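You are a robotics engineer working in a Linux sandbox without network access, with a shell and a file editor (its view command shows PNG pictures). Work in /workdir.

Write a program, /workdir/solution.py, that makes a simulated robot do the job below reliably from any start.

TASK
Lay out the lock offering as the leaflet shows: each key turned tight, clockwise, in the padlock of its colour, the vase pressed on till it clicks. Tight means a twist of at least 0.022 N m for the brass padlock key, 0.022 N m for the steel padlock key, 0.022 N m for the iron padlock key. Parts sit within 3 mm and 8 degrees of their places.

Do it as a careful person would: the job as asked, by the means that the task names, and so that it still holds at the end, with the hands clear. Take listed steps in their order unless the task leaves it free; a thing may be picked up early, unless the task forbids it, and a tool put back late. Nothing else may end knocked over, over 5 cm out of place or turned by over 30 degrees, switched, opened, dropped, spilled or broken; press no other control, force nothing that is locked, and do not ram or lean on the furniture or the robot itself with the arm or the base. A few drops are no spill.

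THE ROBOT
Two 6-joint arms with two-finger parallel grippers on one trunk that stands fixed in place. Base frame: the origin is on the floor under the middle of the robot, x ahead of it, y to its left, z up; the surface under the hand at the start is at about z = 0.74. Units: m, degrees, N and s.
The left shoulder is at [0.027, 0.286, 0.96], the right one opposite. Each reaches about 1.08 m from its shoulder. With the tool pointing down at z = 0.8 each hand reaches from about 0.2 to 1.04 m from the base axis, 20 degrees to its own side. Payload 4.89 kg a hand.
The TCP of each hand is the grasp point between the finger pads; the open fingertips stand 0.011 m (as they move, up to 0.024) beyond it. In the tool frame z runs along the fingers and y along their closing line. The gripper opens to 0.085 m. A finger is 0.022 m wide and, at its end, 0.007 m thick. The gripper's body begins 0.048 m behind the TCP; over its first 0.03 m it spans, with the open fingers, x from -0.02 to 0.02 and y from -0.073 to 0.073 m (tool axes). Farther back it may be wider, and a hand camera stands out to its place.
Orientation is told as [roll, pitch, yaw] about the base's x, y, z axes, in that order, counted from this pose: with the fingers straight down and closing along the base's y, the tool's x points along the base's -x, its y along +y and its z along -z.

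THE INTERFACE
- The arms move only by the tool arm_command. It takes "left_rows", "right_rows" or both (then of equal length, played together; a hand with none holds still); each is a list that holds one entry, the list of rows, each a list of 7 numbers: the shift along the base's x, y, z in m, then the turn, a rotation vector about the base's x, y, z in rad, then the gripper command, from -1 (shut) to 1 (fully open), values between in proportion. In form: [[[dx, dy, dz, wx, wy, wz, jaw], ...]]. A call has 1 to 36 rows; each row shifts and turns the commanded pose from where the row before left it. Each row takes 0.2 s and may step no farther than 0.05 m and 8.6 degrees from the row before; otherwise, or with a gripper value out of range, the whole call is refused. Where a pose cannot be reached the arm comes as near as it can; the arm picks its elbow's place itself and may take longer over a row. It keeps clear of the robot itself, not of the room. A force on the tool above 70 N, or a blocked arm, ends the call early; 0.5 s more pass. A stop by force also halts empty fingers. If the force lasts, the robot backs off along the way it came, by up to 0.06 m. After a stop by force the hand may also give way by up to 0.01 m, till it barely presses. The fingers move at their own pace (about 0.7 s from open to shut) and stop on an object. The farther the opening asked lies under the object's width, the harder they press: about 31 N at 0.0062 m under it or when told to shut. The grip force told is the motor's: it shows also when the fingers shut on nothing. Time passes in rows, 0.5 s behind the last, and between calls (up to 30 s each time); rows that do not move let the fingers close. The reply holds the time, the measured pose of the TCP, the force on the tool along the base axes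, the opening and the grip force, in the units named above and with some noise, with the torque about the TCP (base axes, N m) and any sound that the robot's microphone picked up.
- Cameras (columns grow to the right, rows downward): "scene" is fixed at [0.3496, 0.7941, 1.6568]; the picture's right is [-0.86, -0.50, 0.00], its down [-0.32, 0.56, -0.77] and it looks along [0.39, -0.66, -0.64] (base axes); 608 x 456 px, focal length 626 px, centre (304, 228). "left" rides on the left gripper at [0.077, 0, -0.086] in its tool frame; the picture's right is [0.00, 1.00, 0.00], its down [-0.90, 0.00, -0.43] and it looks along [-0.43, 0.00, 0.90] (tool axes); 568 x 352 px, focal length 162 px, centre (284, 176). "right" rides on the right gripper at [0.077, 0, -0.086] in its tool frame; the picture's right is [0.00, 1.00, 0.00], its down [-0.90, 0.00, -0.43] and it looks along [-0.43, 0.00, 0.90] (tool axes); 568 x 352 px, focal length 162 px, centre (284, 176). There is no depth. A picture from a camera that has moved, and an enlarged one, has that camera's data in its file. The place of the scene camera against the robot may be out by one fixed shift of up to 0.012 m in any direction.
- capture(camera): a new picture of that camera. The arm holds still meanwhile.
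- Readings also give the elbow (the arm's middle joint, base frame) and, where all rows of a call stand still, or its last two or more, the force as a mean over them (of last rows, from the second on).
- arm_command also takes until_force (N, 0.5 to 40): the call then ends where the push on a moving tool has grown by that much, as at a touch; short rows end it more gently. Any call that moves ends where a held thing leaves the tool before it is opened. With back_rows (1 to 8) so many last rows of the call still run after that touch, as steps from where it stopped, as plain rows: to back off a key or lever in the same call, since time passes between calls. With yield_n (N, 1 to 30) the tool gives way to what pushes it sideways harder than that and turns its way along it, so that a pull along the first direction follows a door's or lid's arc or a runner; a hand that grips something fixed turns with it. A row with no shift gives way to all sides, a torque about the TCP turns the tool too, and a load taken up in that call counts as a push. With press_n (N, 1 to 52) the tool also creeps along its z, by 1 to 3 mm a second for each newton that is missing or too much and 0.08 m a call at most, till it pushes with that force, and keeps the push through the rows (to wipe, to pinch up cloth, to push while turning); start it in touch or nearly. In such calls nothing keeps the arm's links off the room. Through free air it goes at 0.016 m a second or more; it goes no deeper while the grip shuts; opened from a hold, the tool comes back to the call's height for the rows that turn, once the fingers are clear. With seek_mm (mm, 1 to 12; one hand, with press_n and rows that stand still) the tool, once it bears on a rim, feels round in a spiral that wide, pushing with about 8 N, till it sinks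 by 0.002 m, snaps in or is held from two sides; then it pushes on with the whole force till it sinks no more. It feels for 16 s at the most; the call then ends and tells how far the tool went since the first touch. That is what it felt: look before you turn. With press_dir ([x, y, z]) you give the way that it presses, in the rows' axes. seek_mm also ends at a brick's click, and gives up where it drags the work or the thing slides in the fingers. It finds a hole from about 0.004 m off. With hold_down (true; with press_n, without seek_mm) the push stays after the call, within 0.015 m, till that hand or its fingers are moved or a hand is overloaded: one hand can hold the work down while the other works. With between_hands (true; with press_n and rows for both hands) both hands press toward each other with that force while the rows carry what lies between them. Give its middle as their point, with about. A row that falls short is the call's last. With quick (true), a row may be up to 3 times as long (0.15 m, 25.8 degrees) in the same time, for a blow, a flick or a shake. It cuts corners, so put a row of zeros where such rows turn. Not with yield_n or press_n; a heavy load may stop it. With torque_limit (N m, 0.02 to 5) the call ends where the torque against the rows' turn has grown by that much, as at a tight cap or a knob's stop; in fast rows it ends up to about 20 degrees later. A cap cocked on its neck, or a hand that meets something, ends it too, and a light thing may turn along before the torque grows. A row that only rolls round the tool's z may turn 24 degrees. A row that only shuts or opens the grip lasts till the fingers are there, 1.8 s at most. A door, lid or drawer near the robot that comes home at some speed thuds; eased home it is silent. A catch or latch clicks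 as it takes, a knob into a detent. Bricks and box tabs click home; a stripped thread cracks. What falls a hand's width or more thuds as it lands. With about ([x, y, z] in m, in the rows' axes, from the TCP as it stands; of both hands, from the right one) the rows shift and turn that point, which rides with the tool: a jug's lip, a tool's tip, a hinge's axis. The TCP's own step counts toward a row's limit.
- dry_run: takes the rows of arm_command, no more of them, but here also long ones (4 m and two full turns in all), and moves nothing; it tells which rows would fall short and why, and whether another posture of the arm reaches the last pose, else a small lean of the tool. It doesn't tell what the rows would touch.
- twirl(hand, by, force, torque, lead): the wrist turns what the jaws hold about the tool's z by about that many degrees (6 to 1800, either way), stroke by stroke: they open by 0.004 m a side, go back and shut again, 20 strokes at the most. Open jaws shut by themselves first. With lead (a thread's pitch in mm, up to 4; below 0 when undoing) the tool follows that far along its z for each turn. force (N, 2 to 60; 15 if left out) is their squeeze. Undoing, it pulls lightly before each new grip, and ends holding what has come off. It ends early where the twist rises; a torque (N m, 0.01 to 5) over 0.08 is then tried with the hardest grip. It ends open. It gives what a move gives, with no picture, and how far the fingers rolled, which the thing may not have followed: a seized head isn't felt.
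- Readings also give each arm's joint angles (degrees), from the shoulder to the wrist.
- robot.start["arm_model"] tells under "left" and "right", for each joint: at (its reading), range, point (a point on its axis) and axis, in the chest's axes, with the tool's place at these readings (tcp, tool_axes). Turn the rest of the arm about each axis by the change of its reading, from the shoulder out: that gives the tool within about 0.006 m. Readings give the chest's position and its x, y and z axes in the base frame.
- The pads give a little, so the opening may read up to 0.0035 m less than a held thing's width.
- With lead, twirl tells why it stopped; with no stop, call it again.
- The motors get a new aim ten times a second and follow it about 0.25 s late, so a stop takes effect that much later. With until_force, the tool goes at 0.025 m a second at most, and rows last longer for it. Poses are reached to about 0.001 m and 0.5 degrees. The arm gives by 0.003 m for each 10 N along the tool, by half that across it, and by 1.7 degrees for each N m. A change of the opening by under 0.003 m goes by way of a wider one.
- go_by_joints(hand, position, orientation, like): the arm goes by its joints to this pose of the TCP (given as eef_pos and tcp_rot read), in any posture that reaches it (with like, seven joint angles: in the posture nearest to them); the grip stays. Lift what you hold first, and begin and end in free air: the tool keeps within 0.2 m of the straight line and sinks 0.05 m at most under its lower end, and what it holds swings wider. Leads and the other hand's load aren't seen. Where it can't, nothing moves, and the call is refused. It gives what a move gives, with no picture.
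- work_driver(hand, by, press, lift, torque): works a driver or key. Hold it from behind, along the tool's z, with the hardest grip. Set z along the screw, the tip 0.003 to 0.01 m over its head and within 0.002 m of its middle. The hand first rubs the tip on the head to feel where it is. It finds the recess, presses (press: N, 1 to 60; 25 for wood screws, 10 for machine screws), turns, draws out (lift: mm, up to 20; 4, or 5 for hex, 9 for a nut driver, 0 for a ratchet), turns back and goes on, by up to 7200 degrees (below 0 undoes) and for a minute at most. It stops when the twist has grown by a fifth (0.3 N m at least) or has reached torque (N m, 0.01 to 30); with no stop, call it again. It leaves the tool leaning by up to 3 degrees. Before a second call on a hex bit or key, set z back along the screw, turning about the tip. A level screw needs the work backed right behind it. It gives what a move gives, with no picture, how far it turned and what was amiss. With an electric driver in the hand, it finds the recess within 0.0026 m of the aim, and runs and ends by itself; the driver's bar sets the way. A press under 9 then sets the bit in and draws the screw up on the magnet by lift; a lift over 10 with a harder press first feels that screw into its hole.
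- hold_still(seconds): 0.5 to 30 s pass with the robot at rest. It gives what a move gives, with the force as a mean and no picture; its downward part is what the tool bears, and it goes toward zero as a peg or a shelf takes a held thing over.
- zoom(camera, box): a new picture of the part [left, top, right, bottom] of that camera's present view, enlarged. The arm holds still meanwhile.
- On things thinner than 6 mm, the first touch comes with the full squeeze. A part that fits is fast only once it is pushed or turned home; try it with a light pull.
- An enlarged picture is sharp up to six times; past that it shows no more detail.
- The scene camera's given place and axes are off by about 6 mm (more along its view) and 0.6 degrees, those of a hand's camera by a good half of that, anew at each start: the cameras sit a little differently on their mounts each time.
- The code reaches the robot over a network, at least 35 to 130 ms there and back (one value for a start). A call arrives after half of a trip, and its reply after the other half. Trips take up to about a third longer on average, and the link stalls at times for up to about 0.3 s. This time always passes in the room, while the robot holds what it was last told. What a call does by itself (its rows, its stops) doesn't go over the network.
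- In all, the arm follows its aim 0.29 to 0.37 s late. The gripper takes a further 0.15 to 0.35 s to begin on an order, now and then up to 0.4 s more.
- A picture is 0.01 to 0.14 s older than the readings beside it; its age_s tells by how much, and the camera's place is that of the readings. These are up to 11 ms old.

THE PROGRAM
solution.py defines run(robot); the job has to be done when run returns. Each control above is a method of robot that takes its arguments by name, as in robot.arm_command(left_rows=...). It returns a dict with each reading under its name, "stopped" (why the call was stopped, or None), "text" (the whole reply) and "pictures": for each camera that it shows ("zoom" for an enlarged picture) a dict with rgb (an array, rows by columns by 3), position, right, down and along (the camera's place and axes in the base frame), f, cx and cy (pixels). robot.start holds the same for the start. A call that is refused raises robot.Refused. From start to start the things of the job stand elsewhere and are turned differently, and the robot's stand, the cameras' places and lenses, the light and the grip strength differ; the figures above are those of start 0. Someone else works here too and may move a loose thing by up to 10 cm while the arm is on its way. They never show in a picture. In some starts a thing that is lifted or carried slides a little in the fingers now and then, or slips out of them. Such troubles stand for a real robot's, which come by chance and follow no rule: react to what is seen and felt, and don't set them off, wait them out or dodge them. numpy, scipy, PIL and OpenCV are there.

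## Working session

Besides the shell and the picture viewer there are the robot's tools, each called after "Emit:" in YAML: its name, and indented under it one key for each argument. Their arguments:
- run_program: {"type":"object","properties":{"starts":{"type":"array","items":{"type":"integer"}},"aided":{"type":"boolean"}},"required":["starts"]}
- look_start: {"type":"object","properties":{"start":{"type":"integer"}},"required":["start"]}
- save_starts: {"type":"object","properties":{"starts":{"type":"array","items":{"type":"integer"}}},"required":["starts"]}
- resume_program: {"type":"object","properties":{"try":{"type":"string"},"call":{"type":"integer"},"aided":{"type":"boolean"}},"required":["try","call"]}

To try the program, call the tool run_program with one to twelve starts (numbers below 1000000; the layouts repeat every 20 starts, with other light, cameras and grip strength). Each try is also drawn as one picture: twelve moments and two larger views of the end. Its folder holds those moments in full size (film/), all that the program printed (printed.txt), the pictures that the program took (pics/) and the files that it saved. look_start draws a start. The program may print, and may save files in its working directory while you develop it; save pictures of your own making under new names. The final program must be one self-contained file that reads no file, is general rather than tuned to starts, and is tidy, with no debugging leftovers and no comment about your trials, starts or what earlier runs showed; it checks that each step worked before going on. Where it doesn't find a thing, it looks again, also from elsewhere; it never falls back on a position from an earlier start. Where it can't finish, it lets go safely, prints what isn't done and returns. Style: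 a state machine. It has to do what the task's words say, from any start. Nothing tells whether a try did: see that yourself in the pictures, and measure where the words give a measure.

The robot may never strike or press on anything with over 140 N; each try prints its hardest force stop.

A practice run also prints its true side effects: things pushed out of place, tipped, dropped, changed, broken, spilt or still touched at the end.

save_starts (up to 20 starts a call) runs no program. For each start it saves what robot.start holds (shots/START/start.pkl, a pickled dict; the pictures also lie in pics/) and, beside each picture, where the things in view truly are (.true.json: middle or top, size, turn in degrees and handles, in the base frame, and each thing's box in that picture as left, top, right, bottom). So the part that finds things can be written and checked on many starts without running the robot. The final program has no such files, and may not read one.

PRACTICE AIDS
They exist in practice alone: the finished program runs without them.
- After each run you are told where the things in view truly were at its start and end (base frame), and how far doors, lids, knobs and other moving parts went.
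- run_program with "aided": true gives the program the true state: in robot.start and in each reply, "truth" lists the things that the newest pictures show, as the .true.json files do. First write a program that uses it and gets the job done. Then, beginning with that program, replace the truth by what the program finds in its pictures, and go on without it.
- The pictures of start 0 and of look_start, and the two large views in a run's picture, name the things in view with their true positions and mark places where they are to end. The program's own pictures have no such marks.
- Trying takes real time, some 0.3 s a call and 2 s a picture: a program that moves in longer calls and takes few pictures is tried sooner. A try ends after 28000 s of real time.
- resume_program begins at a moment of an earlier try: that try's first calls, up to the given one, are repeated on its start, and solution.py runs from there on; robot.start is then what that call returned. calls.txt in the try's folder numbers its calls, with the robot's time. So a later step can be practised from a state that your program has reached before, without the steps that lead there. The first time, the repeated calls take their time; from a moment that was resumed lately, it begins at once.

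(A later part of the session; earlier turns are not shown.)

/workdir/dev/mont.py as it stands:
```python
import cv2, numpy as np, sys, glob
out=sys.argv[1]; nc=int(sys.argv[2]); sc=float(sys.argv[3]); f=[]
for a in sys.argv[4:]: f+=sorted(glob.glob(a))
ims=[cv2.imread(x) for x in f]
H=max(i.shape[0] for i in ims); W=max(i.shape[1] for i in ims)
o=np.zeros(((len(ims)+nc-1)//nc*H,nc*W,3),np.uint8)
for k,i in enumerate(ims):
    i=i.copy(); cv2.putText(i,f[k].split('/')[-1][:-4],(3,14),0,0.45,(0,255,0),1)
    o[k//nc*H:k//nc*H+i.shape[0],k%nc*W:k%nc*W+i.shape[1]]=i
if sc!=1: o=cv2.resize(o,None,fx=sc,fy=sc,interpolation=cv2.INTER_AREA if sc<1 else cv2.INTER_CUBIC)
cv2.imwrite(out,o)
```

View /workdir/v/m1.png

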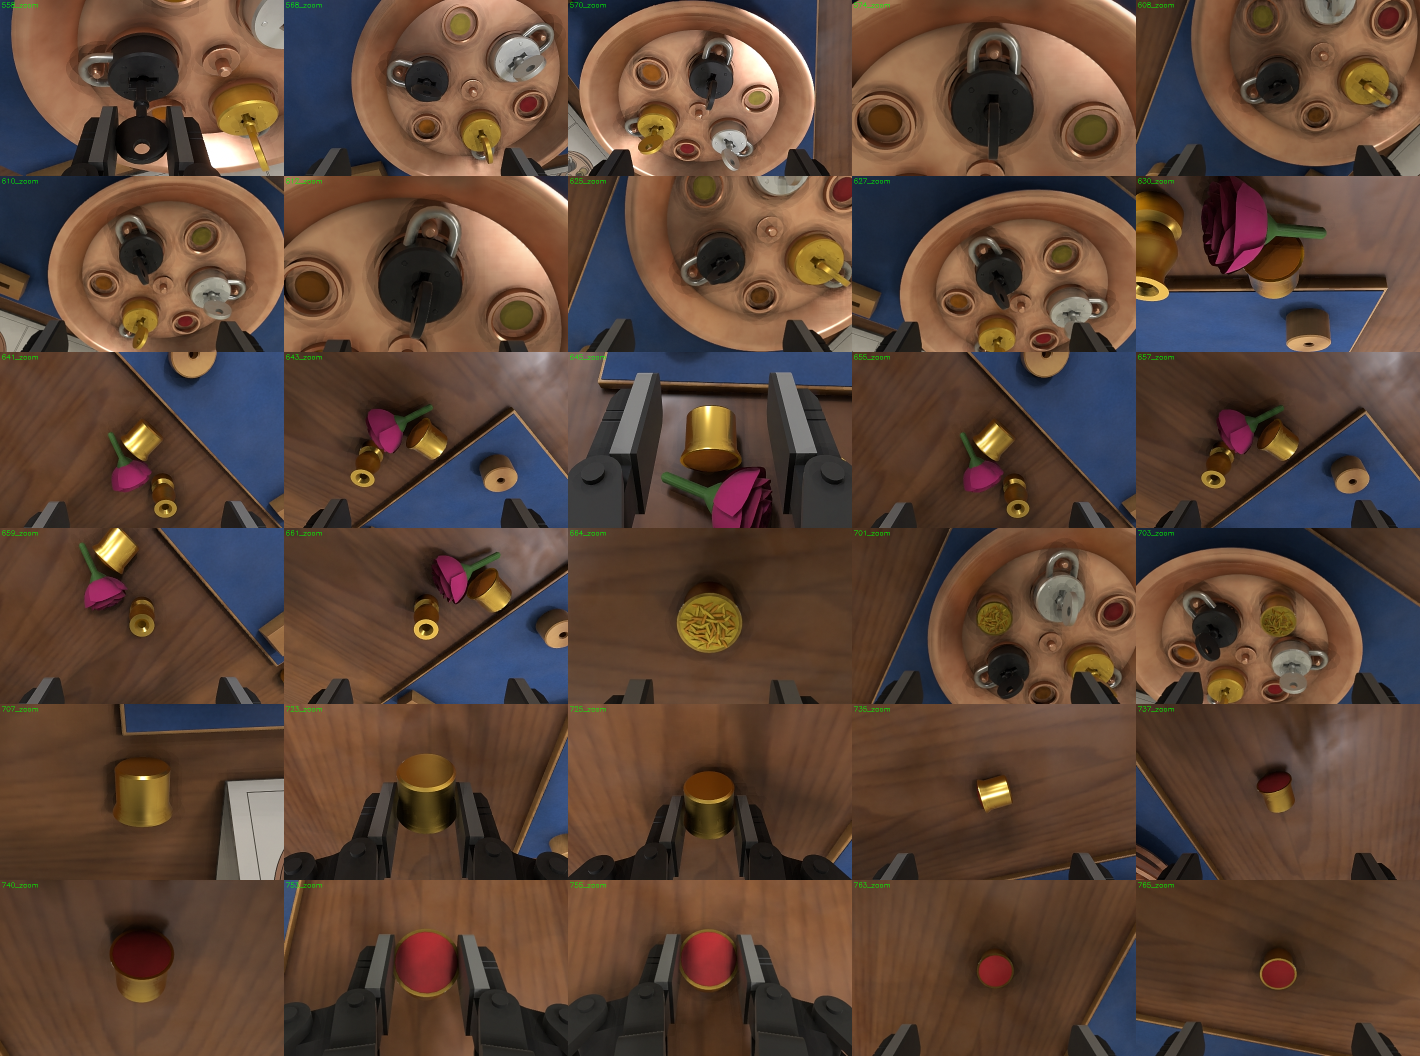

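```bash
cd /workdir; P=runs/029_start164/pics; ls $P | grep png | head -100 | tr '\n' ' '; echo; grep -n -m1 -A45 "== search" runs/030_start164/log.txt | cut -c1-170; cat src/e_world.py | sed -n 1,300p
```

```text
000_left.png 000_right.png 000_scene.png 003_left.png 007_right.png 009_right.png 012_right.png 016_left.png 018_left.png 021_zoom.png 023_zoom.png 026_zoom.png 028_zoom.png 031_zoom.png 035_zoom.png 037_zoom.png 040_zoom.png 042_zoom.png 045_zoom.png 047_zoom.png 050_zoom.png 052_zoom.png 055_zoom.png 058_zoom.png 060_zoom.png 063_zoom.png 065_zoom.png 068_zoom.png 070_zoom.png 074_zoom.png 077_zoom.png 079_zoom.png 082_zoom.png 084_zoom.png 087_zoom.png 089_zoom.png 092_zoom.png 096_zoom.png 098_zoom.png 100_zoom.png 103_zoom.png 105_zoom.png 107_zoom.png 111_zoom.png 113_zoom.png 116_zoom.png 118_zoom.png 120_zoom.png 123_zoom.png 125_zoom.png 127_zoom.png 130_zoom.png 132_zoom.png 134_zoom.png 137_zoom.png 140_zoom.png 143_zoom.png 145_zoom.png 147_zoom.png 151_zoom.png 153_zoom.png 157_zoom.png 159_zoom.png 161_zoom.png 163_zoom.png 167_zoom.png 169_zoom.png 171_zoom.png 173_zoom.png 176_zoom.png 178_zoom.png 180_zoom.png 183_zoom.png 185_zoom.png 187_zoom.png 189_zoom.png 191_zoom.png 194_zoom.png 196_zoom.png 198_zoom.png 200_zoom.png 202_zoom.png 220_zoom.png 221_zoom.png 223_zoom.png 228_zoom.png 230_zoom.png 233_zoom.png 250_zoom.png 251_zoom.png 253_zoom.png 263_zoom.png 265_zoom.png 268_zoom.png 281_zoom.png 282_zoom.png 284_zoom.png 295_zoom.png 297_zoom.png 301_zoom.png 
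5:== search #36 t=66 
6-   track board True 0.68 d [ 0.2  0.8 -0.1] 0.0 err [-0.1  0.  -0.1] [blu
7-   recognise [ 790. -258.  760.] vase 0.76
8-   recognise [ 733. -224.  760.] cup 0.67
9-   recognise [ 570. -231.  760.] cup 0.69
10-   recognise [ 645. -114.  760.] rose 0.72
11-   recognise [713. 287. 760.] padlock 0.75
12-   recognise [843. 372. 760.] padlock 0.72
13-   recognise [565.  67. 760.] padlock 0.65
14-   recognise [ 944. -191.  760.] cup 0.65
15-    key (891.8,-172.1,751.5) yaw 89.8 tilt 1.4  err [ 0.3 -0.7 -0.4] [steel padlock key yaw -90.0 tilt 0] [[100.0, 89.0, 81.0], [100.0, 88.0, 85.0]]
16-    key (892.0,-126.5,751.5) yaw 90.3 tilt 1.3  err [ 0.6 -0.2 -0.4] [brass padlock key yaw -90.0 tilt 0] [[114.0, 78.0, 31.0], [130.0, 89.0, 44.0]]
17-    key (892.6,-81.3,751.5) yaw 89.3 tilt 1.5  err [ 0.9 -0.2 -0.4] [iron padlock key yaw -90.0 tilt 0] [[42.0, 37.0, 33.0], [55.0, 50.0, 50.0]]
18-    vase (787.0,-256.2,740.0) yaw 0.0 tilt 0.0  err [ 0.  -0.2 -0.5] [brass bud vase yaw 131.0 tilt 0] [[112.0, 88.0, 34.0], [210.0, 171.0, 71.0]]
19-    cup (733.9,-220.5,752.7) yaw -0.3 tilt 85.0  err [-0.2  0.1 -0.1] [turmeric cup yaw -6.0 tilt 85] []
20-    cup (562.7,-233.6,740.0) yaw 59.9 tilt 0.0  err [-0.3  0.4 -0.5] [rice cup yaw 150.0 tilt 0] [[165.0, 124.0, 38.0], [136.0, 106.0, 36.0]]
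21-    rose (672.1,-117.3,749.0) yaw -179.6 tilt 0.0  err [ 0.1 -0.3  0.5] [pink rose yaw 88.0 tilt 0] []
22-    padlock (694.8,304.4,749.0) yaw -50.3 tilt 0.0  err [-0.8 -0.3  0. ] [steel padlock yaw -50.0 tilt 0] [[167.0, 164.0, 148.0], [179.0, 176.0, 155.0]]
23-    padlock (854.1,354.9,744.8) yaw -49.0 tilt 14.7  err [-0.3 -0.1  0.4] [brass padlock yaw -48.0 tilt 15] [[179.0, 146.0, 52.0], [181.0, 146.0, 51.0]]
24-    padlock (595.4,60.9,740.0) yaw 176.3 tilt 0.0  err [-0.6 -0.5 -0. ] [iron padlock yaw 176.0 tilt 0] [[51.0, 50.0, 46.0], [57.0, 56.0, 53.0]]
25-    cup (941.6,-193.1,752.7) yaw 87.5 tilt 85.0  err [ 0.   0.3 -0.2] [kumkum cup yaw 112.0 tilt 85] []
26-== prepare #74 t=158 steel padlock
27-   plan left cost 0.0 hold 13,4.5,0.0,40 lean 0 swing 0 to (776.7,109.9,767.2) yaw 119.7 tilt 0.0 cpu 0.1
28-== pick #74 t=158 steel padlock
29-   track padlock True 0.90 d [-0.  -0.2 -0.1] -0.0 err [-0.8 -0.5 -0.1] [ste
30-    (694.3,303.3,817.5) yaw -50.3 tilt 0.1  err [-0.3  0.6 -0.5] [steel padlock yaw -50.0 tilt 0] w 40.1
31-== bring #90 t=187 steel padlock
32-   load 0.84 d [-0.4  0.3  0.1] rot [-0.1 -0.1  0.2] err [-0.6  0.  -0.1] [steel padlock yaw 120.0 tilt 0]
33-   track dish True 0.80 d [-0.3 -0.1  0. ] 0.1 err [-0.2 -0.1  0.5] [cop
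34-    (776.3,111.3,837.9) yaw 119.6 tilt 0.1  err [-0.6  0.  -0.1] [steel padlock yaw 120.0 tilt 0] w 40.1
35-== put #93 t=193 steel padlock
36-   load 0.82 d [ 0.2  0.2 -0.2] rot [-0.  0. -0.] err [-0.9  0.4 -0.7] [steel padlock yaw 120.0 tilt 0]
37-   track dish True 0.88 d [-0.1 -0.1 -0.1] -0.0 err [-0.4 -0.2  0.4] [cop
38-== verify #103 t=210 steel padlock
39-   track dish True 0.77 d [ 0.1  0.1 -0.2] 0.0 err [-0.3 -0.1  0.3] [cop
40-   judge 0.71
41-steel padlock: 0.6 mm off, -0.7 mm up, tilted 0.3, turned -0.2
42-    (775.7,109.8,766.4) yaw 119.5 tilt 0.4  err [-0.2 -0.5 -0.6] [steel padlock yaw 120.0 tilt 0] w 85.2
43-== prepare #107 t=219 brass padlock
44-   plan left cost 0.2 hold 13,4.5,0.0,40 lean 15 swing 0 to (846.7,68.7,766.9) yaw -0.2 tilt 0.2 cpu 0.1
45-== pick #107 t=219 brass padlock
46-   track padlock True 0.90 d [ 0.1 -0.3 -0. ] -0.0 err [-0.2 -0.4  0.3] [bra
47-    (853.7,352.3,815.2) yaw -49.0 tilt 14.8  err [ 0.2  0.3 -0.2] [brass padlock yaw -48.0 tilt 15] w 39.8
48-== bring #121 t=244 brass padlock
49-   load 0.77 d [ 0.3 -0.2  0.3] rot [ 0.2 -0.3 -0.2] err [-0.4  0.4 -0.1] [brass padlock yaw 0.0 tilt 0]
50-   track dish True 0.79 d [0.  0.  0.2] -0.0 err [-0.3 -0.1  0.5] [cop
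# --------------------------------------------------------------------------- the scene

GLIMPSED, SEEN, SURE = 0.13, 0.29, 0.46     # degrees of credit that a body earns from pictures


@dataclass(eq=False)
class Part(Body):
    """A loose part: the shades seen on it and the colour they stand for, the body that it has
    been seated on, how far it has been turned there, whether it is fast, and the tool poses
    from which the fingers did not get it."""
    shades: list = field(default_factory=list)
    failed_grasps: list = field(default_factory=list)
    colour: str = ''
    base: Body = None
    turned: float = 0.0
    fast: bool = False

    @property
    def name(self):
        return f'{self.colour} {self.shape.name}'.strip()

    def note_colour(self, views, others):
        if self.shape.patch is None or (self.shape is CUP and tilt_of(self.pose) > 40):
            return
        points = carry(self.pose, self.shape.patch)
        for view in views:
            shown = points[view.shows(points, [self, *others])]
            if len(shown) >= 6:
                self.shades.append(np.median(view.colours(shown), axis=0))


class World:
    """What the robot knows of the table."""

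    def __init__(self):
        self.table = TABLE_LEVEL
        self.board = self.dish = self.leaflet = self.wall = None
        self.parts = []

    def bodies(self, *but):
        fixed = [body for body in (self.board, self.dish, self.leaflet, self.wall) if body]
        return [body for body in fixed + self.parts if body not in but]

    def all_of(self, shape):
        return [part for part in self.parts if part.shape is shape]

    def find(self, shape, colour=''):
        return next((part for part in self.all_of(shape) if part.colour == colour), None)

    def riders(self, body):
        """The parts seated on a body, and those seated on them."""
        seated = [part for part in self.parts if body and part.base is body]
        return seated + [rider for part in seated for rider in self.riders(part)]

    def move(self, body, pose):
        for rider in self.riders(body):
            rider.pose = pose @ inverse(body.pose) @ rider.pose
        body.pose = pose

    def remove(self, part):
        gone = [part, *self.riders(part)]
        self.parts = [other for other in self.parts if other not in gone]

    def name_colours(self, shape, colours):
        """Share out the colours that no seated part has, by the shades seen."""
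        parts = [part for part in self.all_of(shape) if not part.base]
        free = [c for c in colours if not any(p.base and p.colour == c for p in self.all_of(shape))]
        costs = [[np.median([colour_cost(colour, shade) for shade in part.shades] or [0])
                  for colour in free] for part in parts]
        for row, column in zip(*linear_sum_assignment(np.reshape(costs, (len(parts), len(free))))):
            parts[row].colour = free[column]

    def board_inset(self, point):
        """How far inside the board's edge a point lies."""
        return np.min(BOARD_HALF - np.abs(carry(inverse(self.board.pose), point)[..., :2]), axis=-1)

    def dish_distance(self, point):
        return np.linalg.norm((point - self.dish.pose[:3, 3])[..., :2], axis=-1)

    def ground(self, points, dish_radius=DISH_RADIUS - 4):
        """The height of the dish, the rack, the board or the table under points."""
        radius = self.dish_distance(points)
        in_dish = self.dish.pose[2, 3] + DISH_FLOOR + (radius - DISH_FLOOR_RADIUS).clip(0)
        rack, on_board = BOARD.solids[1], carry(inverse(self.board.pose), points)[..., :2]
        over_rack = np.all((on_board > rack.low[:2]) & (on_board < rack.high[:2]), axis=-1)
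        level = np.where(over_rack, rack.high[2], BOARD_HEIGHT * (self.board_inset(points) > 0))
        return np.where(radius < dish_radius, in_dish, self.table + level)

    def gap_under(self, body):
        """How far a body hangs over the ground; one beside the dish may reach in under its rim."""
        skin, beside = body.skin, self.dish_distance(body.middle) > DISH_RADIUS - 12
        return np.min(skin[:, 2] - self.ground(skin, 0 if beside else DISH_RADIUS - 4))

    def on_table(self, point):
        return np.all(np.abs(carry(inverse(self.board.pose), point)[..., :2]) < (365, 560), axis=-1)


def blue_patch(view, level):
    """Points round the largest patch of blue felt in a view."""
    red, green, blue = np.moveaxis(cv2.GaussianBlur(view.rgb, (0, 0), 1.0), -1, 0)
    mask = ((blue > 1.25 * red + 6) & (blue > 1.08 * green)).astype(np.uint8)
    outlines, _ = cv2.findContours(cv2.morphologyEx(mask, cv2.MORPH_OPEN, np.ones((3, 3))),
                                   cv2.RETR_EXTERNAL, cv2.CHAIN_APPROX_NONE)
    patches = [view.on_level(outline[:, 0], level)[:, :2].astype(np.float32) for outline in outlines]
    patches = [patch for patch in patches if np.ptp(patch, axis=0).max() < 700 and patch[:, 0].min() > 250]
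    return max(patches, key=cv2.contourArea, default=np.zeros((0, 2), np.float32))


def find_board(views, table):
    points = np.vstack([blue_patch(view, table + BOARD_HEIGHT) for view in views])
    if len(points) < 50:
        return None
    middle, sides, angle = cv2.minAreaRect(points)
    angle += 90 * (sides[0] > sides[1])
    guesses = [Body(BOARD, shift(*middle, table) @ turn(Z, angle + flip)) for flip in (0, 180)]
    board, score = best_fit(guesses, views, LEVEL, tolerances=(10, 6, 3, 2, 1))
    return board if score > 0.33 else None


def find_leaflet(views, board):
    """The place where paper lies within the leaflet's lower edges and the table beyond them."""
    across, up = np.linspace(-195, 195, 9), np.linspace(10, 70, 3)
    sheet = LEAFLET.solids[0].frame
    inner = carry(sheet, [(0, y, 7) for y in across] + [(0, s * 202, z) for s in (-1, 1) for z in up])
    outer = np.array([(-9, y, 0) for y in across] + [(0, s * 222, 0) for s in (-1, 1) for _ in up], float)
    poses = np.array([shift(x, y) @ board.pose @ turn(Z, angle - 180 * round(yaw_of(board.pose) / 180))
                      for x in range(100, 300, 7) for y in range(-200, 201, 10)
                      for angle in range(-9, 10, 3)])
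    scores = np.zeros(len(poses))
    for view in views:
        paper = (view.rgb.min(axis=-1) / (view.rgb.max(axis=-1) + 15)).astype(np.float32)
        paper[view.cover([(view.tool, solid) for solid in view.screens[0].shape.solids], 2)] = np.nan
        paper[[0, -1]], paper[:, [0, -1]] = np.nan, np.nan
        a, b = (sample(paper, view.project(np.einsum('nij,mj->nmi', poses[:, :3, :3], points)
                                           + poses[:, None, :3, 3])) for points in (inner, outer))
        scores += np.nansum(a - b, axis=1)
    return fit(Body(LEAFLET, poses[np.argmax(scores)]), views, LEVEL, tolerances=(6, 3, 2))


def dish_turn(dish, view, others=()):
    """Of the dish's three like turns, the one in which its discs have their colours."""
    def agreement(pose):
        points = np.array([(pose @ seat_frame(colour))[:3, 3] for colour in SEATS])
        shown = view.shows(points, others)
        return -sum(colour_cost(colour, shade)
                    for colour, shade, seen in zip(SEATS, view.colours(points), shown) if seen)
    return Body(DISH, max((dish.pose @ turn(Z, third) for third in (0, 120, 240)), key=agreement))


def find_dish(view, near, reach):
    rough = Body(DISH, shift(*near))
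    for step, reach, cell in ((15, reach, 3.0), (4, 15, 1.5)):
        turned = [Body(DISH, rough.pose @ turn(Z, angle)) for angle in range(0, 120, step)]
        _, rough = max(scan([view], turned, reach, cell), key=lambda entry: entry[0])
    dish, score = best_fit([rough], [view], (30, 30, 5, 0.1, 0.1, 30), tolerances=COARSE)
    dish = dish_turn(dish, view)
    return Body(DISH, shift(*dish.pose[:2, 3], near[2]) @ turn(Z, yaw_of(dish.pose))), score


def colour_cost(colour, shade):
    """How badly a seen colour goes with a name."""
    red, green, blue = np.asarray(shade, float) + 4
    if colour in FILLS:
        return abs(green / red - {'kumkum': 0.28, 'turmeric': 0.58, 'rice': 0.79}[colour]) / 0.14
    yellow = (green - blue) / (green + blue)
    if colour == 'brass':
        return max(0.0, 0.42 - yellow) / 0.12
    light = np.log(green / 100)
    return max(0.0, yellow - 0.12) / 0.12 + max(0.0, 0.4 + (light if colour == 'iron' else -light)) / 0.3


def settled(world, body, views, others):
    """The body standing or lying on a level, if the views agree with that as well;
    otherwise it is set on the ground if it is all but there."""
    shape, pose = body.shape, body.pose
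    if shape.symmetry > 2 and tilt_of(pose) > 14:
        pose = pose @ turn(Z, np.degrees(np.arctan2(-pose[2, 0], pose[2, 1])))
    ups = np.vstack([Z, shape.lying[2, :3] @ shape.like_turns[:, :3, :3]]) @ pose[:3, :3].T
    up = ups[np.argmax(ups[:, 2])]
    level = Body(shape, turn_about(body.middle, unit(np.cross(up, Z)), angle_between(up, Z)) @ pose)
    if angle_between(up, Z) < 14 and abs(world.gap_under(level)) < 3:
        level = fit(Body(shape, shift(z=-world.gap_under(level)) @ level.pose), views, STANDING, others)
        if support(level, views, others, 0.6) > support(body, views, others, 0.6) - 0.12:
            return level
    gap = world.gap_under(body)
    return Body(shape, shift(z=-gap if abs(gap) < 2.5 else 0) @ pose)


def leanings(most):
    """Turns that point z in all directions up to a tilt, about 15 degrees apart."""
    counts = {tilt: max(1, round(24 * np.sin(np.radians(tilt)))) for tilt in range(0, most + 1, 15)}
    return [turn(Z, 360 * k / count) @ turn(X, tilt) for tilt, count in counts.items() for k in range(count)]


def completed(shape, piece, views, others):
    """The whole padlock or key, from its round body or bow: which way the rest of it points,
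    and which face of a padlock has the keyhole."""
    if shape is piece.shape:
        return piece
    flip = turn_about(piece.shape.middle, X, 180)
    facing = (views[0].eye + views[-1].eye - 2 * piece.middle) @ piece.pose[:3, 2] > 0
    frame = inverse(BOW_FRAME) if shape is KEY else IDENTITY if facing else flip
    guesses = [Body(shape, piece.pose @ turn(Z, angle) @ frame) for angle in range(0, 360, 10)]
    guesses.sort(key=lambda guess: -merit(guess, views, others, 0.9))
    body, _ = best_fit(guesses[:3], views, RESTING, others, tolerances=ROUGH)
    if shape is PADLOCK and support(Body(KEYHOLE, body.pose), views, others, 0.5) < 0.35:
        return fit(Body(PADLOCK, body.pose @ flip), views, RESTING, others)
    return body


def bulk_of(body):
    """Of a key the bow, else the whole body."""
    return Body(BOW, body.pose @ BOW_FRAME) if body.shape is KEY else body


def plausible(world, body, views, others):
    """Whether the body rests on something, lies in nothing, and is pink only if a rose."""
    def gap(points):
        return min(points[:, 2].min() - world.table, *(other.distance(points).min() for other in others))

    bulk = bulk_of(body) if tilt_of(body.pose) < 20 else body
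    if gap(body.skin) > 6 or gap(np.vstack([bulk.skin, bulk.middle])) < -3.5 or world.gap_under(bulk) < -12:
        return False
    solid = max(body.shape.solids, key=lambda solid: np.prod(solid.high - solid.low))
    pink = np.hstack([view.picture(rose_tints)[view.cover([(body.pose, solid)], 0), 0] > 30
                      for view in views])
    return len(pink) > 0 and (pink.mean() > 0.5) == (body.shape is ROSE)


def likely_poses(world, views, point, shape, reach, others):
    """The few unlike poses near a point in which a round shape agrees best with the views."""
    grounds = world.ground(point + ring(reach, 0, 20))
    found = []
    for level in np.arange(grounds.min() + 9, grounds.max() + 46, 16):
        bodies = [Body(shape, shift(*point[:2], level) @ leaning @ shift(*-shape.middle))
                  for leaning in leanings(90 if shape in ROUND_PIECES.values() else 180)]
        found += scan(views, bodies, reach, 1.25, others, (-6, -2, 2, 6))
    unlike = []
    for _, body in sorted(found, key=lambda entry: -entry[0]):
        if len(unlike) < 10 and body.skin[:, 2].min() > grounds.min() - 5 and all(
                np.linalg.norm(body.middle - other.middle) > 6
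                or angle_between(body.pose[:3, 2], other.pose[:3, 2]) > 20 for other in unlike):
            unlike.append(body)
    return unlike


def recognise(world, views, point, shapes, reach=25, but=()):
    """The body, among the shapes, that best explains the views near a point, and its credit."""
    others = world.bodies(*but)
    found = [(None, 0.0)]
    for shape in shapes:
        guesses = likely_poses(world, views, point, ROUND_PIECES.get(shape, shape), reach, others)
        fits = [fit(guess, views, RESTING, others, ROUGH) for guess in guesses]
        fits.sort(key=lambda body: -merit(body, views, others))
        bodies = [completed(shape, body, views, others) for body in fits[:3]]
        found += [(body, credit(body, views, others)) for body in bodies
                  if plausible(world, body, views, others)]
        if max(score for _, score in found) > SURE:
            break
    body, score = max(found, key=lambda entry: entry[1])
    return (settled(world, body, views, others), score) if body else (None, score)


def tiles_round(world, centre):
    """Points that cover the table round a centre, also under the dish's rim and at the leaflet's
    foot: first those about the dish, then from near to far."""
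    steps = 70.0 * np.arange(-5, 6)
    points = np.array([(centre[0] + x, centre[1] + y, 0) for x in steps for y in steps])
    points[:, 2] = world.ground(points) + 12
    points = np.vstack([points, carry(world.dish.pose, ring(DISH_RADIUS - 4, 5, 60)[:-1]),
                        carry(world.leaflet.pose, [(-30, y, 12) for y in steps[2:-2]])])
    points = points[world.on_table(points) & (world.leaflet.distance(points) > 15) & (points[:, 0] < 1060)]
    about_dish = world.dish_distance(points) < DISH_RADIUS + 15
    return list(points[np.argsort(np.linalg.norm((points - centre)[:, :2], axis=1) - 100 * about_dish)])


def spots(world, view, threshold=0.1):
    """Points on the table where the view shows round edges that no known thing explains."""
    felt = BOARD.solids[0]
    size = view.pixel_size(view.on_level(view.size / 2, world.table))
    known = [(body.pose, solid) for body in [*view.screens, *world.bodies()]
             for solid in body.shape.solids if solid is not felt]
    board = [(world.board.pose, felt)]
    hidden = view.cover(known, int(3 / size) + 2)
    hidden |= view.cover(board, 3) & cv2.dilate(1 - view.cover(board, 0).astype(np.uint8),
                                                np.ones((3, 3)), iterations=int(6 / size) + 2).astype(bool)
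    field = view.field()
    tensor = field[..., :3] / field[..., 3:] ** 2
    energy = tensor[..., :1] + tensor[..., 2:]
    tensor = tensor / (energy + 0.035 ** 2 * size) * ~hidden[..., None]
    uu, uv, vv = np.moveaxis(cv2.GaussianBlur(tensor, (0, 0), 13 / size), -1, 0)
    roundness = (uu + vv) / 2 - np.hypot((uu - vv) / 2, uv)
    window = np.ones((2 * int(18 / size) + 1,) * 2)
    rows, columns = np.nonzero((roundness >= cv2.dilate(roundness, window)) & (roundness > threshold))
    points = view.on_level(np.c_[columns, rows], world.table + 20)
    on_table = world.on_table(points)
    return list(zip(roundness[rows, columns][on_table], points[on_table]))
```

```bash
cd /workdir; P=runs/029_start165/pics; ls $P | grep png | sed -n 30,110p | tr '\n' ' '; awk '$2>240 && $2<700' runs/029_start165/calls.txt | awk '{printf "%s:%s:%s ", $1,$2,substr($4,1,1)}' | grep -o '[0-9]*:[0-9.]*:[zc]' | tr '\n' ' '
```

```text
073_zoom.png 075_zoom.png 079_zoom.png 082_zoom.png 084_zoom.png 087_zoom.png 091_zoom.png 093_zoom.png 097_zoom.png 106_zoom.png 107_zoom.png 110_zoom.png 119_zoom.png 121_zoom.png 124_zoom.png 132_zoom.png 133_zoom.png 135_zoom.png 142_zoom.png 144_zoom.png 147_zoom.png 157_zoom.png 159_zoom.png 166_zoom.png 168_zoom.png 170_zoom.png 173_zoom.png 175_zoom.png 178_zoom.png 193_zoom.png 195_zoom.png 198_zoom.png 212_zoom.png 214_zoom.png 217_zoom.png 235_zoom.png 237_zoom.png 240_zoom.png 257_zoom.png 259_zoom.png 269_zoom.png 271_zoom.png 274_zoom.png 281_zoom.png 283_zoom.png 286_zoom.png 299_zoom.png 300_zoom.png 302_zoom.png 313_zoom.png 315_zoom.png 317_zoom.png 339_zoom.png 341_zoom.png 344_zoom.png 354_zoom.png 356_zoom.png 359_zoom.png 376_zoom.png 377_zoom.png 379_zoom.png 389_zoom.png 391_zoom.png 393_zoom.png 412_zoom.png 414_zoom.png 418_zoom.png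 432_zoom.png 434_zoom.png 437_zoom.png 454_zoom.png 455_zoom.png 457_zoom.png 465_zoom.png 467_zoom.png 470_zoom.png 481_zoom.png 482_zoom.png 484_zoom.png 490_zoom.png 492_zoom.png 116:243.9:z 118:247.5:z 120:263.1:z 129:281.5:z 131:285.4:z 137:296.3:z 139:299.9:z 141:307.5:z 143:311.6:z 145:316.0:z 147:347.8:z 161:377.6:z 163:381.2:z 165:399.6:z 178:426.6:z 180:430.2:z 182:447.6:z 199:479.0:z 201:482.6:z 203:500.7:z 219:528.1:z 221:532.1:z 231:549.1:z 233:552.8:z 235:560.1:z 242:576.2:z 244:579.8:z 247:589.4:z 259:610.5:z 260:610.9:z 262:614.4:z 272:632.5:z 274:636.2:z 276:640.0:z 297:680.4:z 299:684.0:z 302:692.7:z 
```

```bash
cd /workdir; P=runs/029_start165/pics; python3 dev/mont.py v/m1.png 5 0.5 $P/147_zoom.png $P/15[79]_zoom.png $P/16[68]_zoom.png $P/17[0358]_zoom.png $P/19[358]_zoom.png $P/21[247]_zoom.png $P/23[57]_zoom.png $P/240_zoom.png $P/25[79]_zoom.png $P/269_zoom.png $P/27[14]_zoom.png $P/28[13]_zoom.png
```

```text
(no output)
```

View /workdir/v/m1.png

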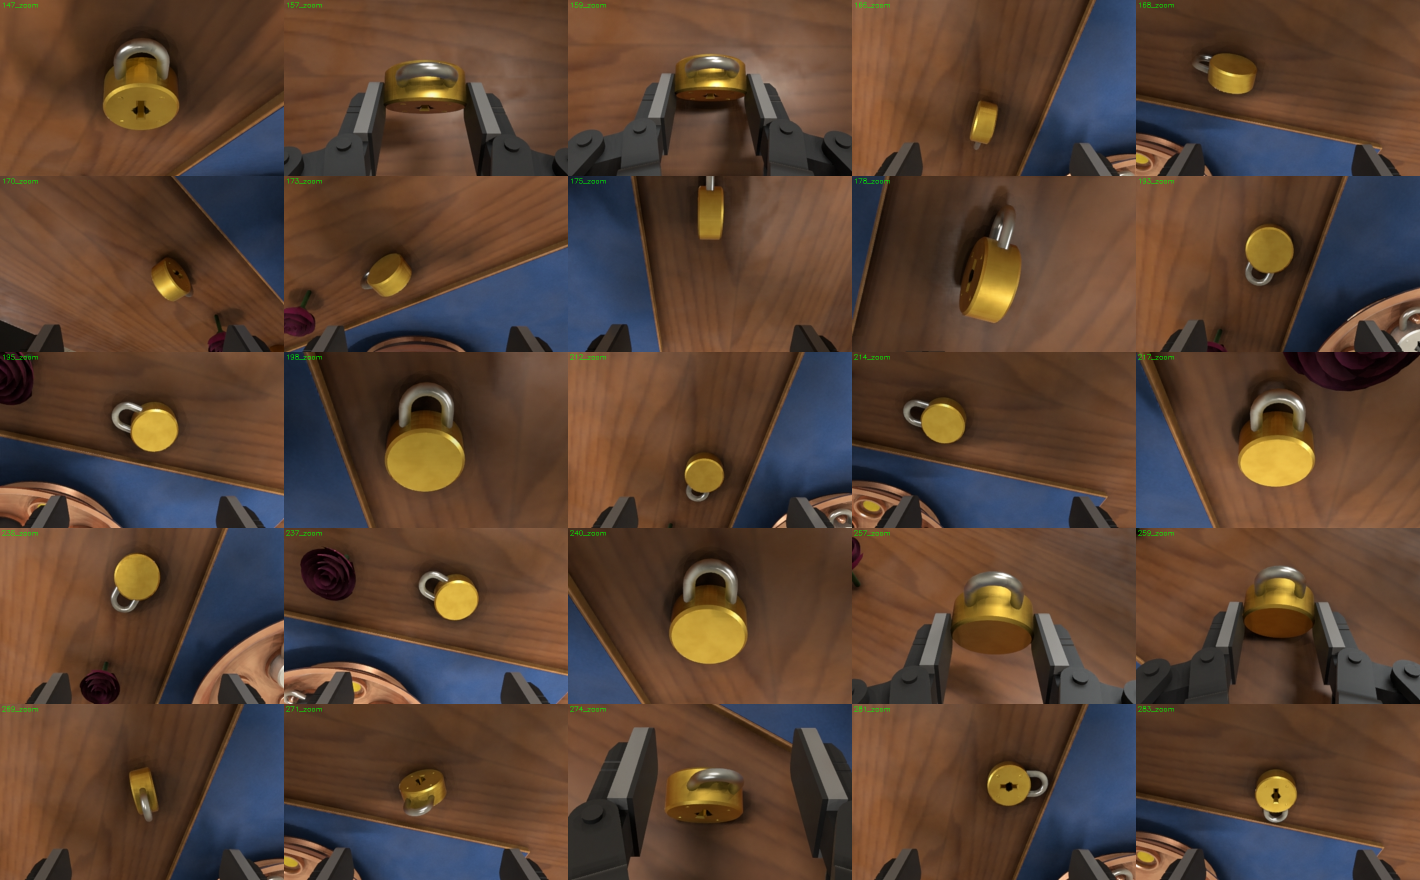

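```bash
cd /workdir; P=runs/029_start165/pics; python3 dev/mont.py v/m1.png 5 0.5 $P/0[5-9]?_zoom.png; cat src/b_shapes.py
```

```text
# --------------------------------------------------------------------------- the things

TABLE_LEVEL, WALL_BEHIND_BOARD = 740.0, 385.0
BOARD_HALF, BOARD_HEIGHT = np.array([128.0, 268.0]), 9.0
DISH_FLOOR, DISH_FLOOR_RADIUS, DISH_RADIUS = 18.2, 85.5, 112.5
PADLOCK_HEIGHT, KEY_DEPTH, BOW_HEIGHT = 18.0, 12.3, 34.0
BOW_FRAME = shift(z=BOW_HEIGHT) @ turn(X, 90)
VASE_SEAT, ROSE_SEAT, ROSE_HEAD = 22.2, 18.7, 43.0
RACK_SLOTS = [shift(92, -195 + 45 * slot, BOARD_HEIGHT + 3) @ turn(Z, 90) for slot in (-1, 0, 1)]

METALS = ('brass', 'steel', 'iron')
FILLS = ('kumkum', 'turmeric', 'rice')
# The leaflet's plan of the dish: each seat's distance from the middle and its bearing.
SEATS = {'brass': (47, 0), 'steel': (47, 120), 'iron': (47, 240),
         'kumkum': (63, 60), 'turmeric': (63, 300), 'rice': (63, 180)}


def seat_frame(colour):
    distance, bearing = SEATS[colour]
    return turn(Z, bearing) @ shift(distance, 0, DISH_FLOOR)


def patch_of(radii, height, frame=IDENTITY):
    return carry(frame, np.vstack([ring(radius, height)[:-1] for radius in radii]))


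def dish_shape():
    bowl = [(0, 0, 0), (70, 0, 0), (70, 14, 0), (88, 14, 0), (DISH_RADIUS, 38.5, 0),
            (DISH_RADIUS, 40, 0), (110.5, 41, 0), (108, 40, 0), (DISH_FLOOR_RADIUS, DISH_FLOOR, 0.5),
            (0, DISH_FLOOR, 0)]
    boss = [(0, 0, 0), (11.1, 0, 0), (11.1, 3.8, 1), (4, 3.8, 0), (4, 12, 0), (3, 13, 0), (0, 13, 0)]
    peg = [(0, 0, 0), (3.7, 0, 0), (3.7, 11.5, 0), (2.2, 13, 0), (0, 13, 0)]
    solids, marks = [Lathe(bowl, limb=0.5, spacing=5), Lathe(boss, shift(z=DISH_FLOOR))], []
    for colour in SEATS:
        frame = seat_frame(colour)
        disc, inner, outer, top = (14.9, 21.6, 23.4, 4.8) if colour in METALS else (8.9, 14.5, 16.5, 5.8)
        solids.append(Lathe([(inner - 1, 0, 0), (outer, 0, 0), (outer, top, 0.4), (inner, top, 0.4),
                             (inner - 1, 0, 0)], frame, limb=0))
        marks.append(carry_edges(frame, circle_edges(disc, 0, 2.0)))
        if colour in METALS:
            solids.append(Lathe(peg, frame @ shift(26.5), limb=0.5))
    return Shape('dish', solids, marks)


def board_shape():
    felt = Block((*-BOARD_HALF, 0), (*BOARD_HALF, BOARD_HEIGHT), (1, 0, 0), spacing=8)
    rack = Block((78, -261, BOARD_HEIGHT), (106, -129, 25.3), (1, 0.5, 0.5), spacing=3)
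    stand = Lathe([(0, 0, 0), (15, 0, 0.6), (15, 19.6, 1), (4, 19.6, 1), (3, 5, 0), (0, 5, 0)],
                  shift(-85, -232, BOARD_HEIGHT))
    corners = [(-7.7, -3.1, 13.3), (7.7, -3.1, 13.3), (7.7, 3.1, 13.3), (-7.7, 3.1, 13.3)]
    marks = [carry_edges(slot, line_edges(a, b, 2.0))
             for slot in RACK_SLOTS for a, b in zip(corners, corners[1:] + corners)]
    return Shape('board', [felt, rack, stand], marks)


def padlock_shapes():
    """The padlock, its round body alone, and its keyhole alone."""
    top = PADLOCK_HEIGHT
    body = Lathe([(0, 0, 0), (18.7, 0, 0), (20, 1.3, 0), (20, top - 1.2, 1), (18.8, top, 0.4),
                  (0, top, 0)])
    shackle = Hoop(-13.0, 9.9, 2.8, shift(25.1, 0, 9.6), 0.8)
    hole = circle_edges(4.2, top, 1.0, 1.2)
    marks = [hole[np.abs(hole[:, 1]) > 3]]
    for a, b in itertools.product((-1, 1), repeat=2):
        marks.append(line_edges((3.5 * a, 2.6 * b, top), (8.3 * a, 2.6 * b, top), 0.8, 1.2))
        marks.append(line_edges((8.6 * a, 0, top), (8.6 * a, 2.4 * b, top), 0.8, 1.2))
    patch = patch_of((11.5, 16), top)
    return (Shape('padlock', [body, shackle], marks, patch, lying=turn(Y, -90)),
            Shape('padlock', [body], [hole], symmetry=24),
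            Shape('keyhole', [Block((-9, -9, 0), (9, 9, top))], marks))


def key_shapes():
    """The key and its bow alone."""
    face = BOW_FRAME
    disc = [(0, -1.9, 0), (12.25, -1.9, 1), (12.25, 1.9, 1), (0, 1.9, 0)]
    bow = Lathe(disc, face)
    shaft = Lathe([(0, 0, 0), (1.8, 0, 0), (2.7, 1, 0), (2.7, 14.6, 0), (4, 15.3, 0), (4, 16.5, 0),
                   (2.7, 17.2, 0), (2.7, 23, 0), (0, 23, 0)], spacing=1.2)
    bit = Block((-7.2, -1, 1), (7.2, 1, 6), (0.6, 0.6, 0.6), spacing=1.2)
    marks = [carry_edges(face, circle_edges(3.55, side, 1.0, centre=(0, 5.5))) for side in (-1.9, 1.9)]
    rim = patch_of((12.3,), 0, face)
    patch = np.vstack([rim[rim[:, 2] > BOW_HEIGHT], patch_of((7,), 2, face), patch_of((7,), -2, face)])
    return (Shape('key', [bow, shaft, bit], marks, patch, symmetry=2, lying=turn(X, 94)),
            Shape('bow', [Lathe(disc)]))


def rose_tints(rgb):
    """A picture in which only the pink head, made whole, and the green stem stand out."""
    red, green, blue = np.moveaxis(cv2.GaussianBlur(rgb, (0, 0), 1.0), -1, 0)
    light = red + green + blue + 15
    pink = ((np.minimum(red, blue) - green) / light > 0.035).astype(np.uint8)
    pink = cv2.morphologyEx(pink, cv2.MORPH_OPEN, np.ones((3, 3)))
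    outlines, _ = cv2.findContours(cv2.morphologyEx(pink, cv2.MORPH_CLOSE, np.ones((7, 7))),
                                   cv2.RETR_EXTERNAL, cv2.CHAIN_APPROX_SIMPLE)
    head = cv2.GaussianBlur(cv2.drawContours(0 * light, outlines, -1, 1, cv2.FILLED), (0, 0), 1.5)
    stem = np.clip((green - np.maximum(red, blue)) / light / 0.06 + 0.4, 0, 1) * (1 - head)
    return 60 * np.dstack([head, stem, stem])


DISH, BOARD = dish_shape(), board_shape()
KEY, BOW = key_shapes()
PADLOCK, PADLOCK_BODY, KEYHOLE = padlock_shapes()
ROUND_PIECES = {KEY: BOW, PADLOCK: PADLOCK_BODY}
CUP = Shape('cup', [Lathe([(0, 0, 0), (11.9, 0, 0), (13, 1.1, 0), (13, 19.5, 0), (15.05, 24, 1),
                           (13.5, 24, 1), (7.5, 26.2, 0), (0, 27, 0)])],
            patch=patch_of((3, 6.5, 10), 26.8), symmetry=24, lying=turn(X, 85))
VASE = Shape('vase', [Lathe([(0, 0, 0), (11, 0, 0.6), (11, 9.7, 1), (8, 12.6, 0.3), (10.1, 18, 0),
                             (10.8, 23, 0), (9.1, 29, 0), (7.1, 33.5, 0), (7.1, 37, 0), (9.55, 41, 1.5),
                             (5.7, 41, 1), (3.15, 38.3, 1), (3.15, 19, 0), (0, 19, 0)])],
             patch=patch_of((7.6,), 41), symmetry=24, lying=turn(X, 92))
ROSE = Shape('rose', [Lathe([(0, 0, 0), (1.5, 0, 0), (2.5, 1.2, 0), (2.5, 24, 0), (5, 29, 0), (0, 29, 0)],
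                            limb=2.0, spacing=1.2),
                      Lathe([(0, 28, 0), (5, 29.5, 0), (13.4, 32, 0), (16.7, 40, 0), (18.8, 46.4, 0),
                             (14, 52, 0), (0, 53, 0)], limb=0.5)],
             symmetry=24, lying=turn(X, 66), tints=rose_tints)
LEAFLET = Shape('leaflet', [Block((0, -210, 0), (3, 210, 308), (1, 1, 1), turn(Y, 31), spacing=8),
                            Block((0, -210, 18), (30, 210, 290), frame=turn(Y, 31)),
                            Block((5, -210, 0), (193, 210, 3)), Block((150, -210, 0), (193, 210, 240))])
WALL = Shape('wall', [Block((0, -2000, 0), (500, 2000, 2000))])
```

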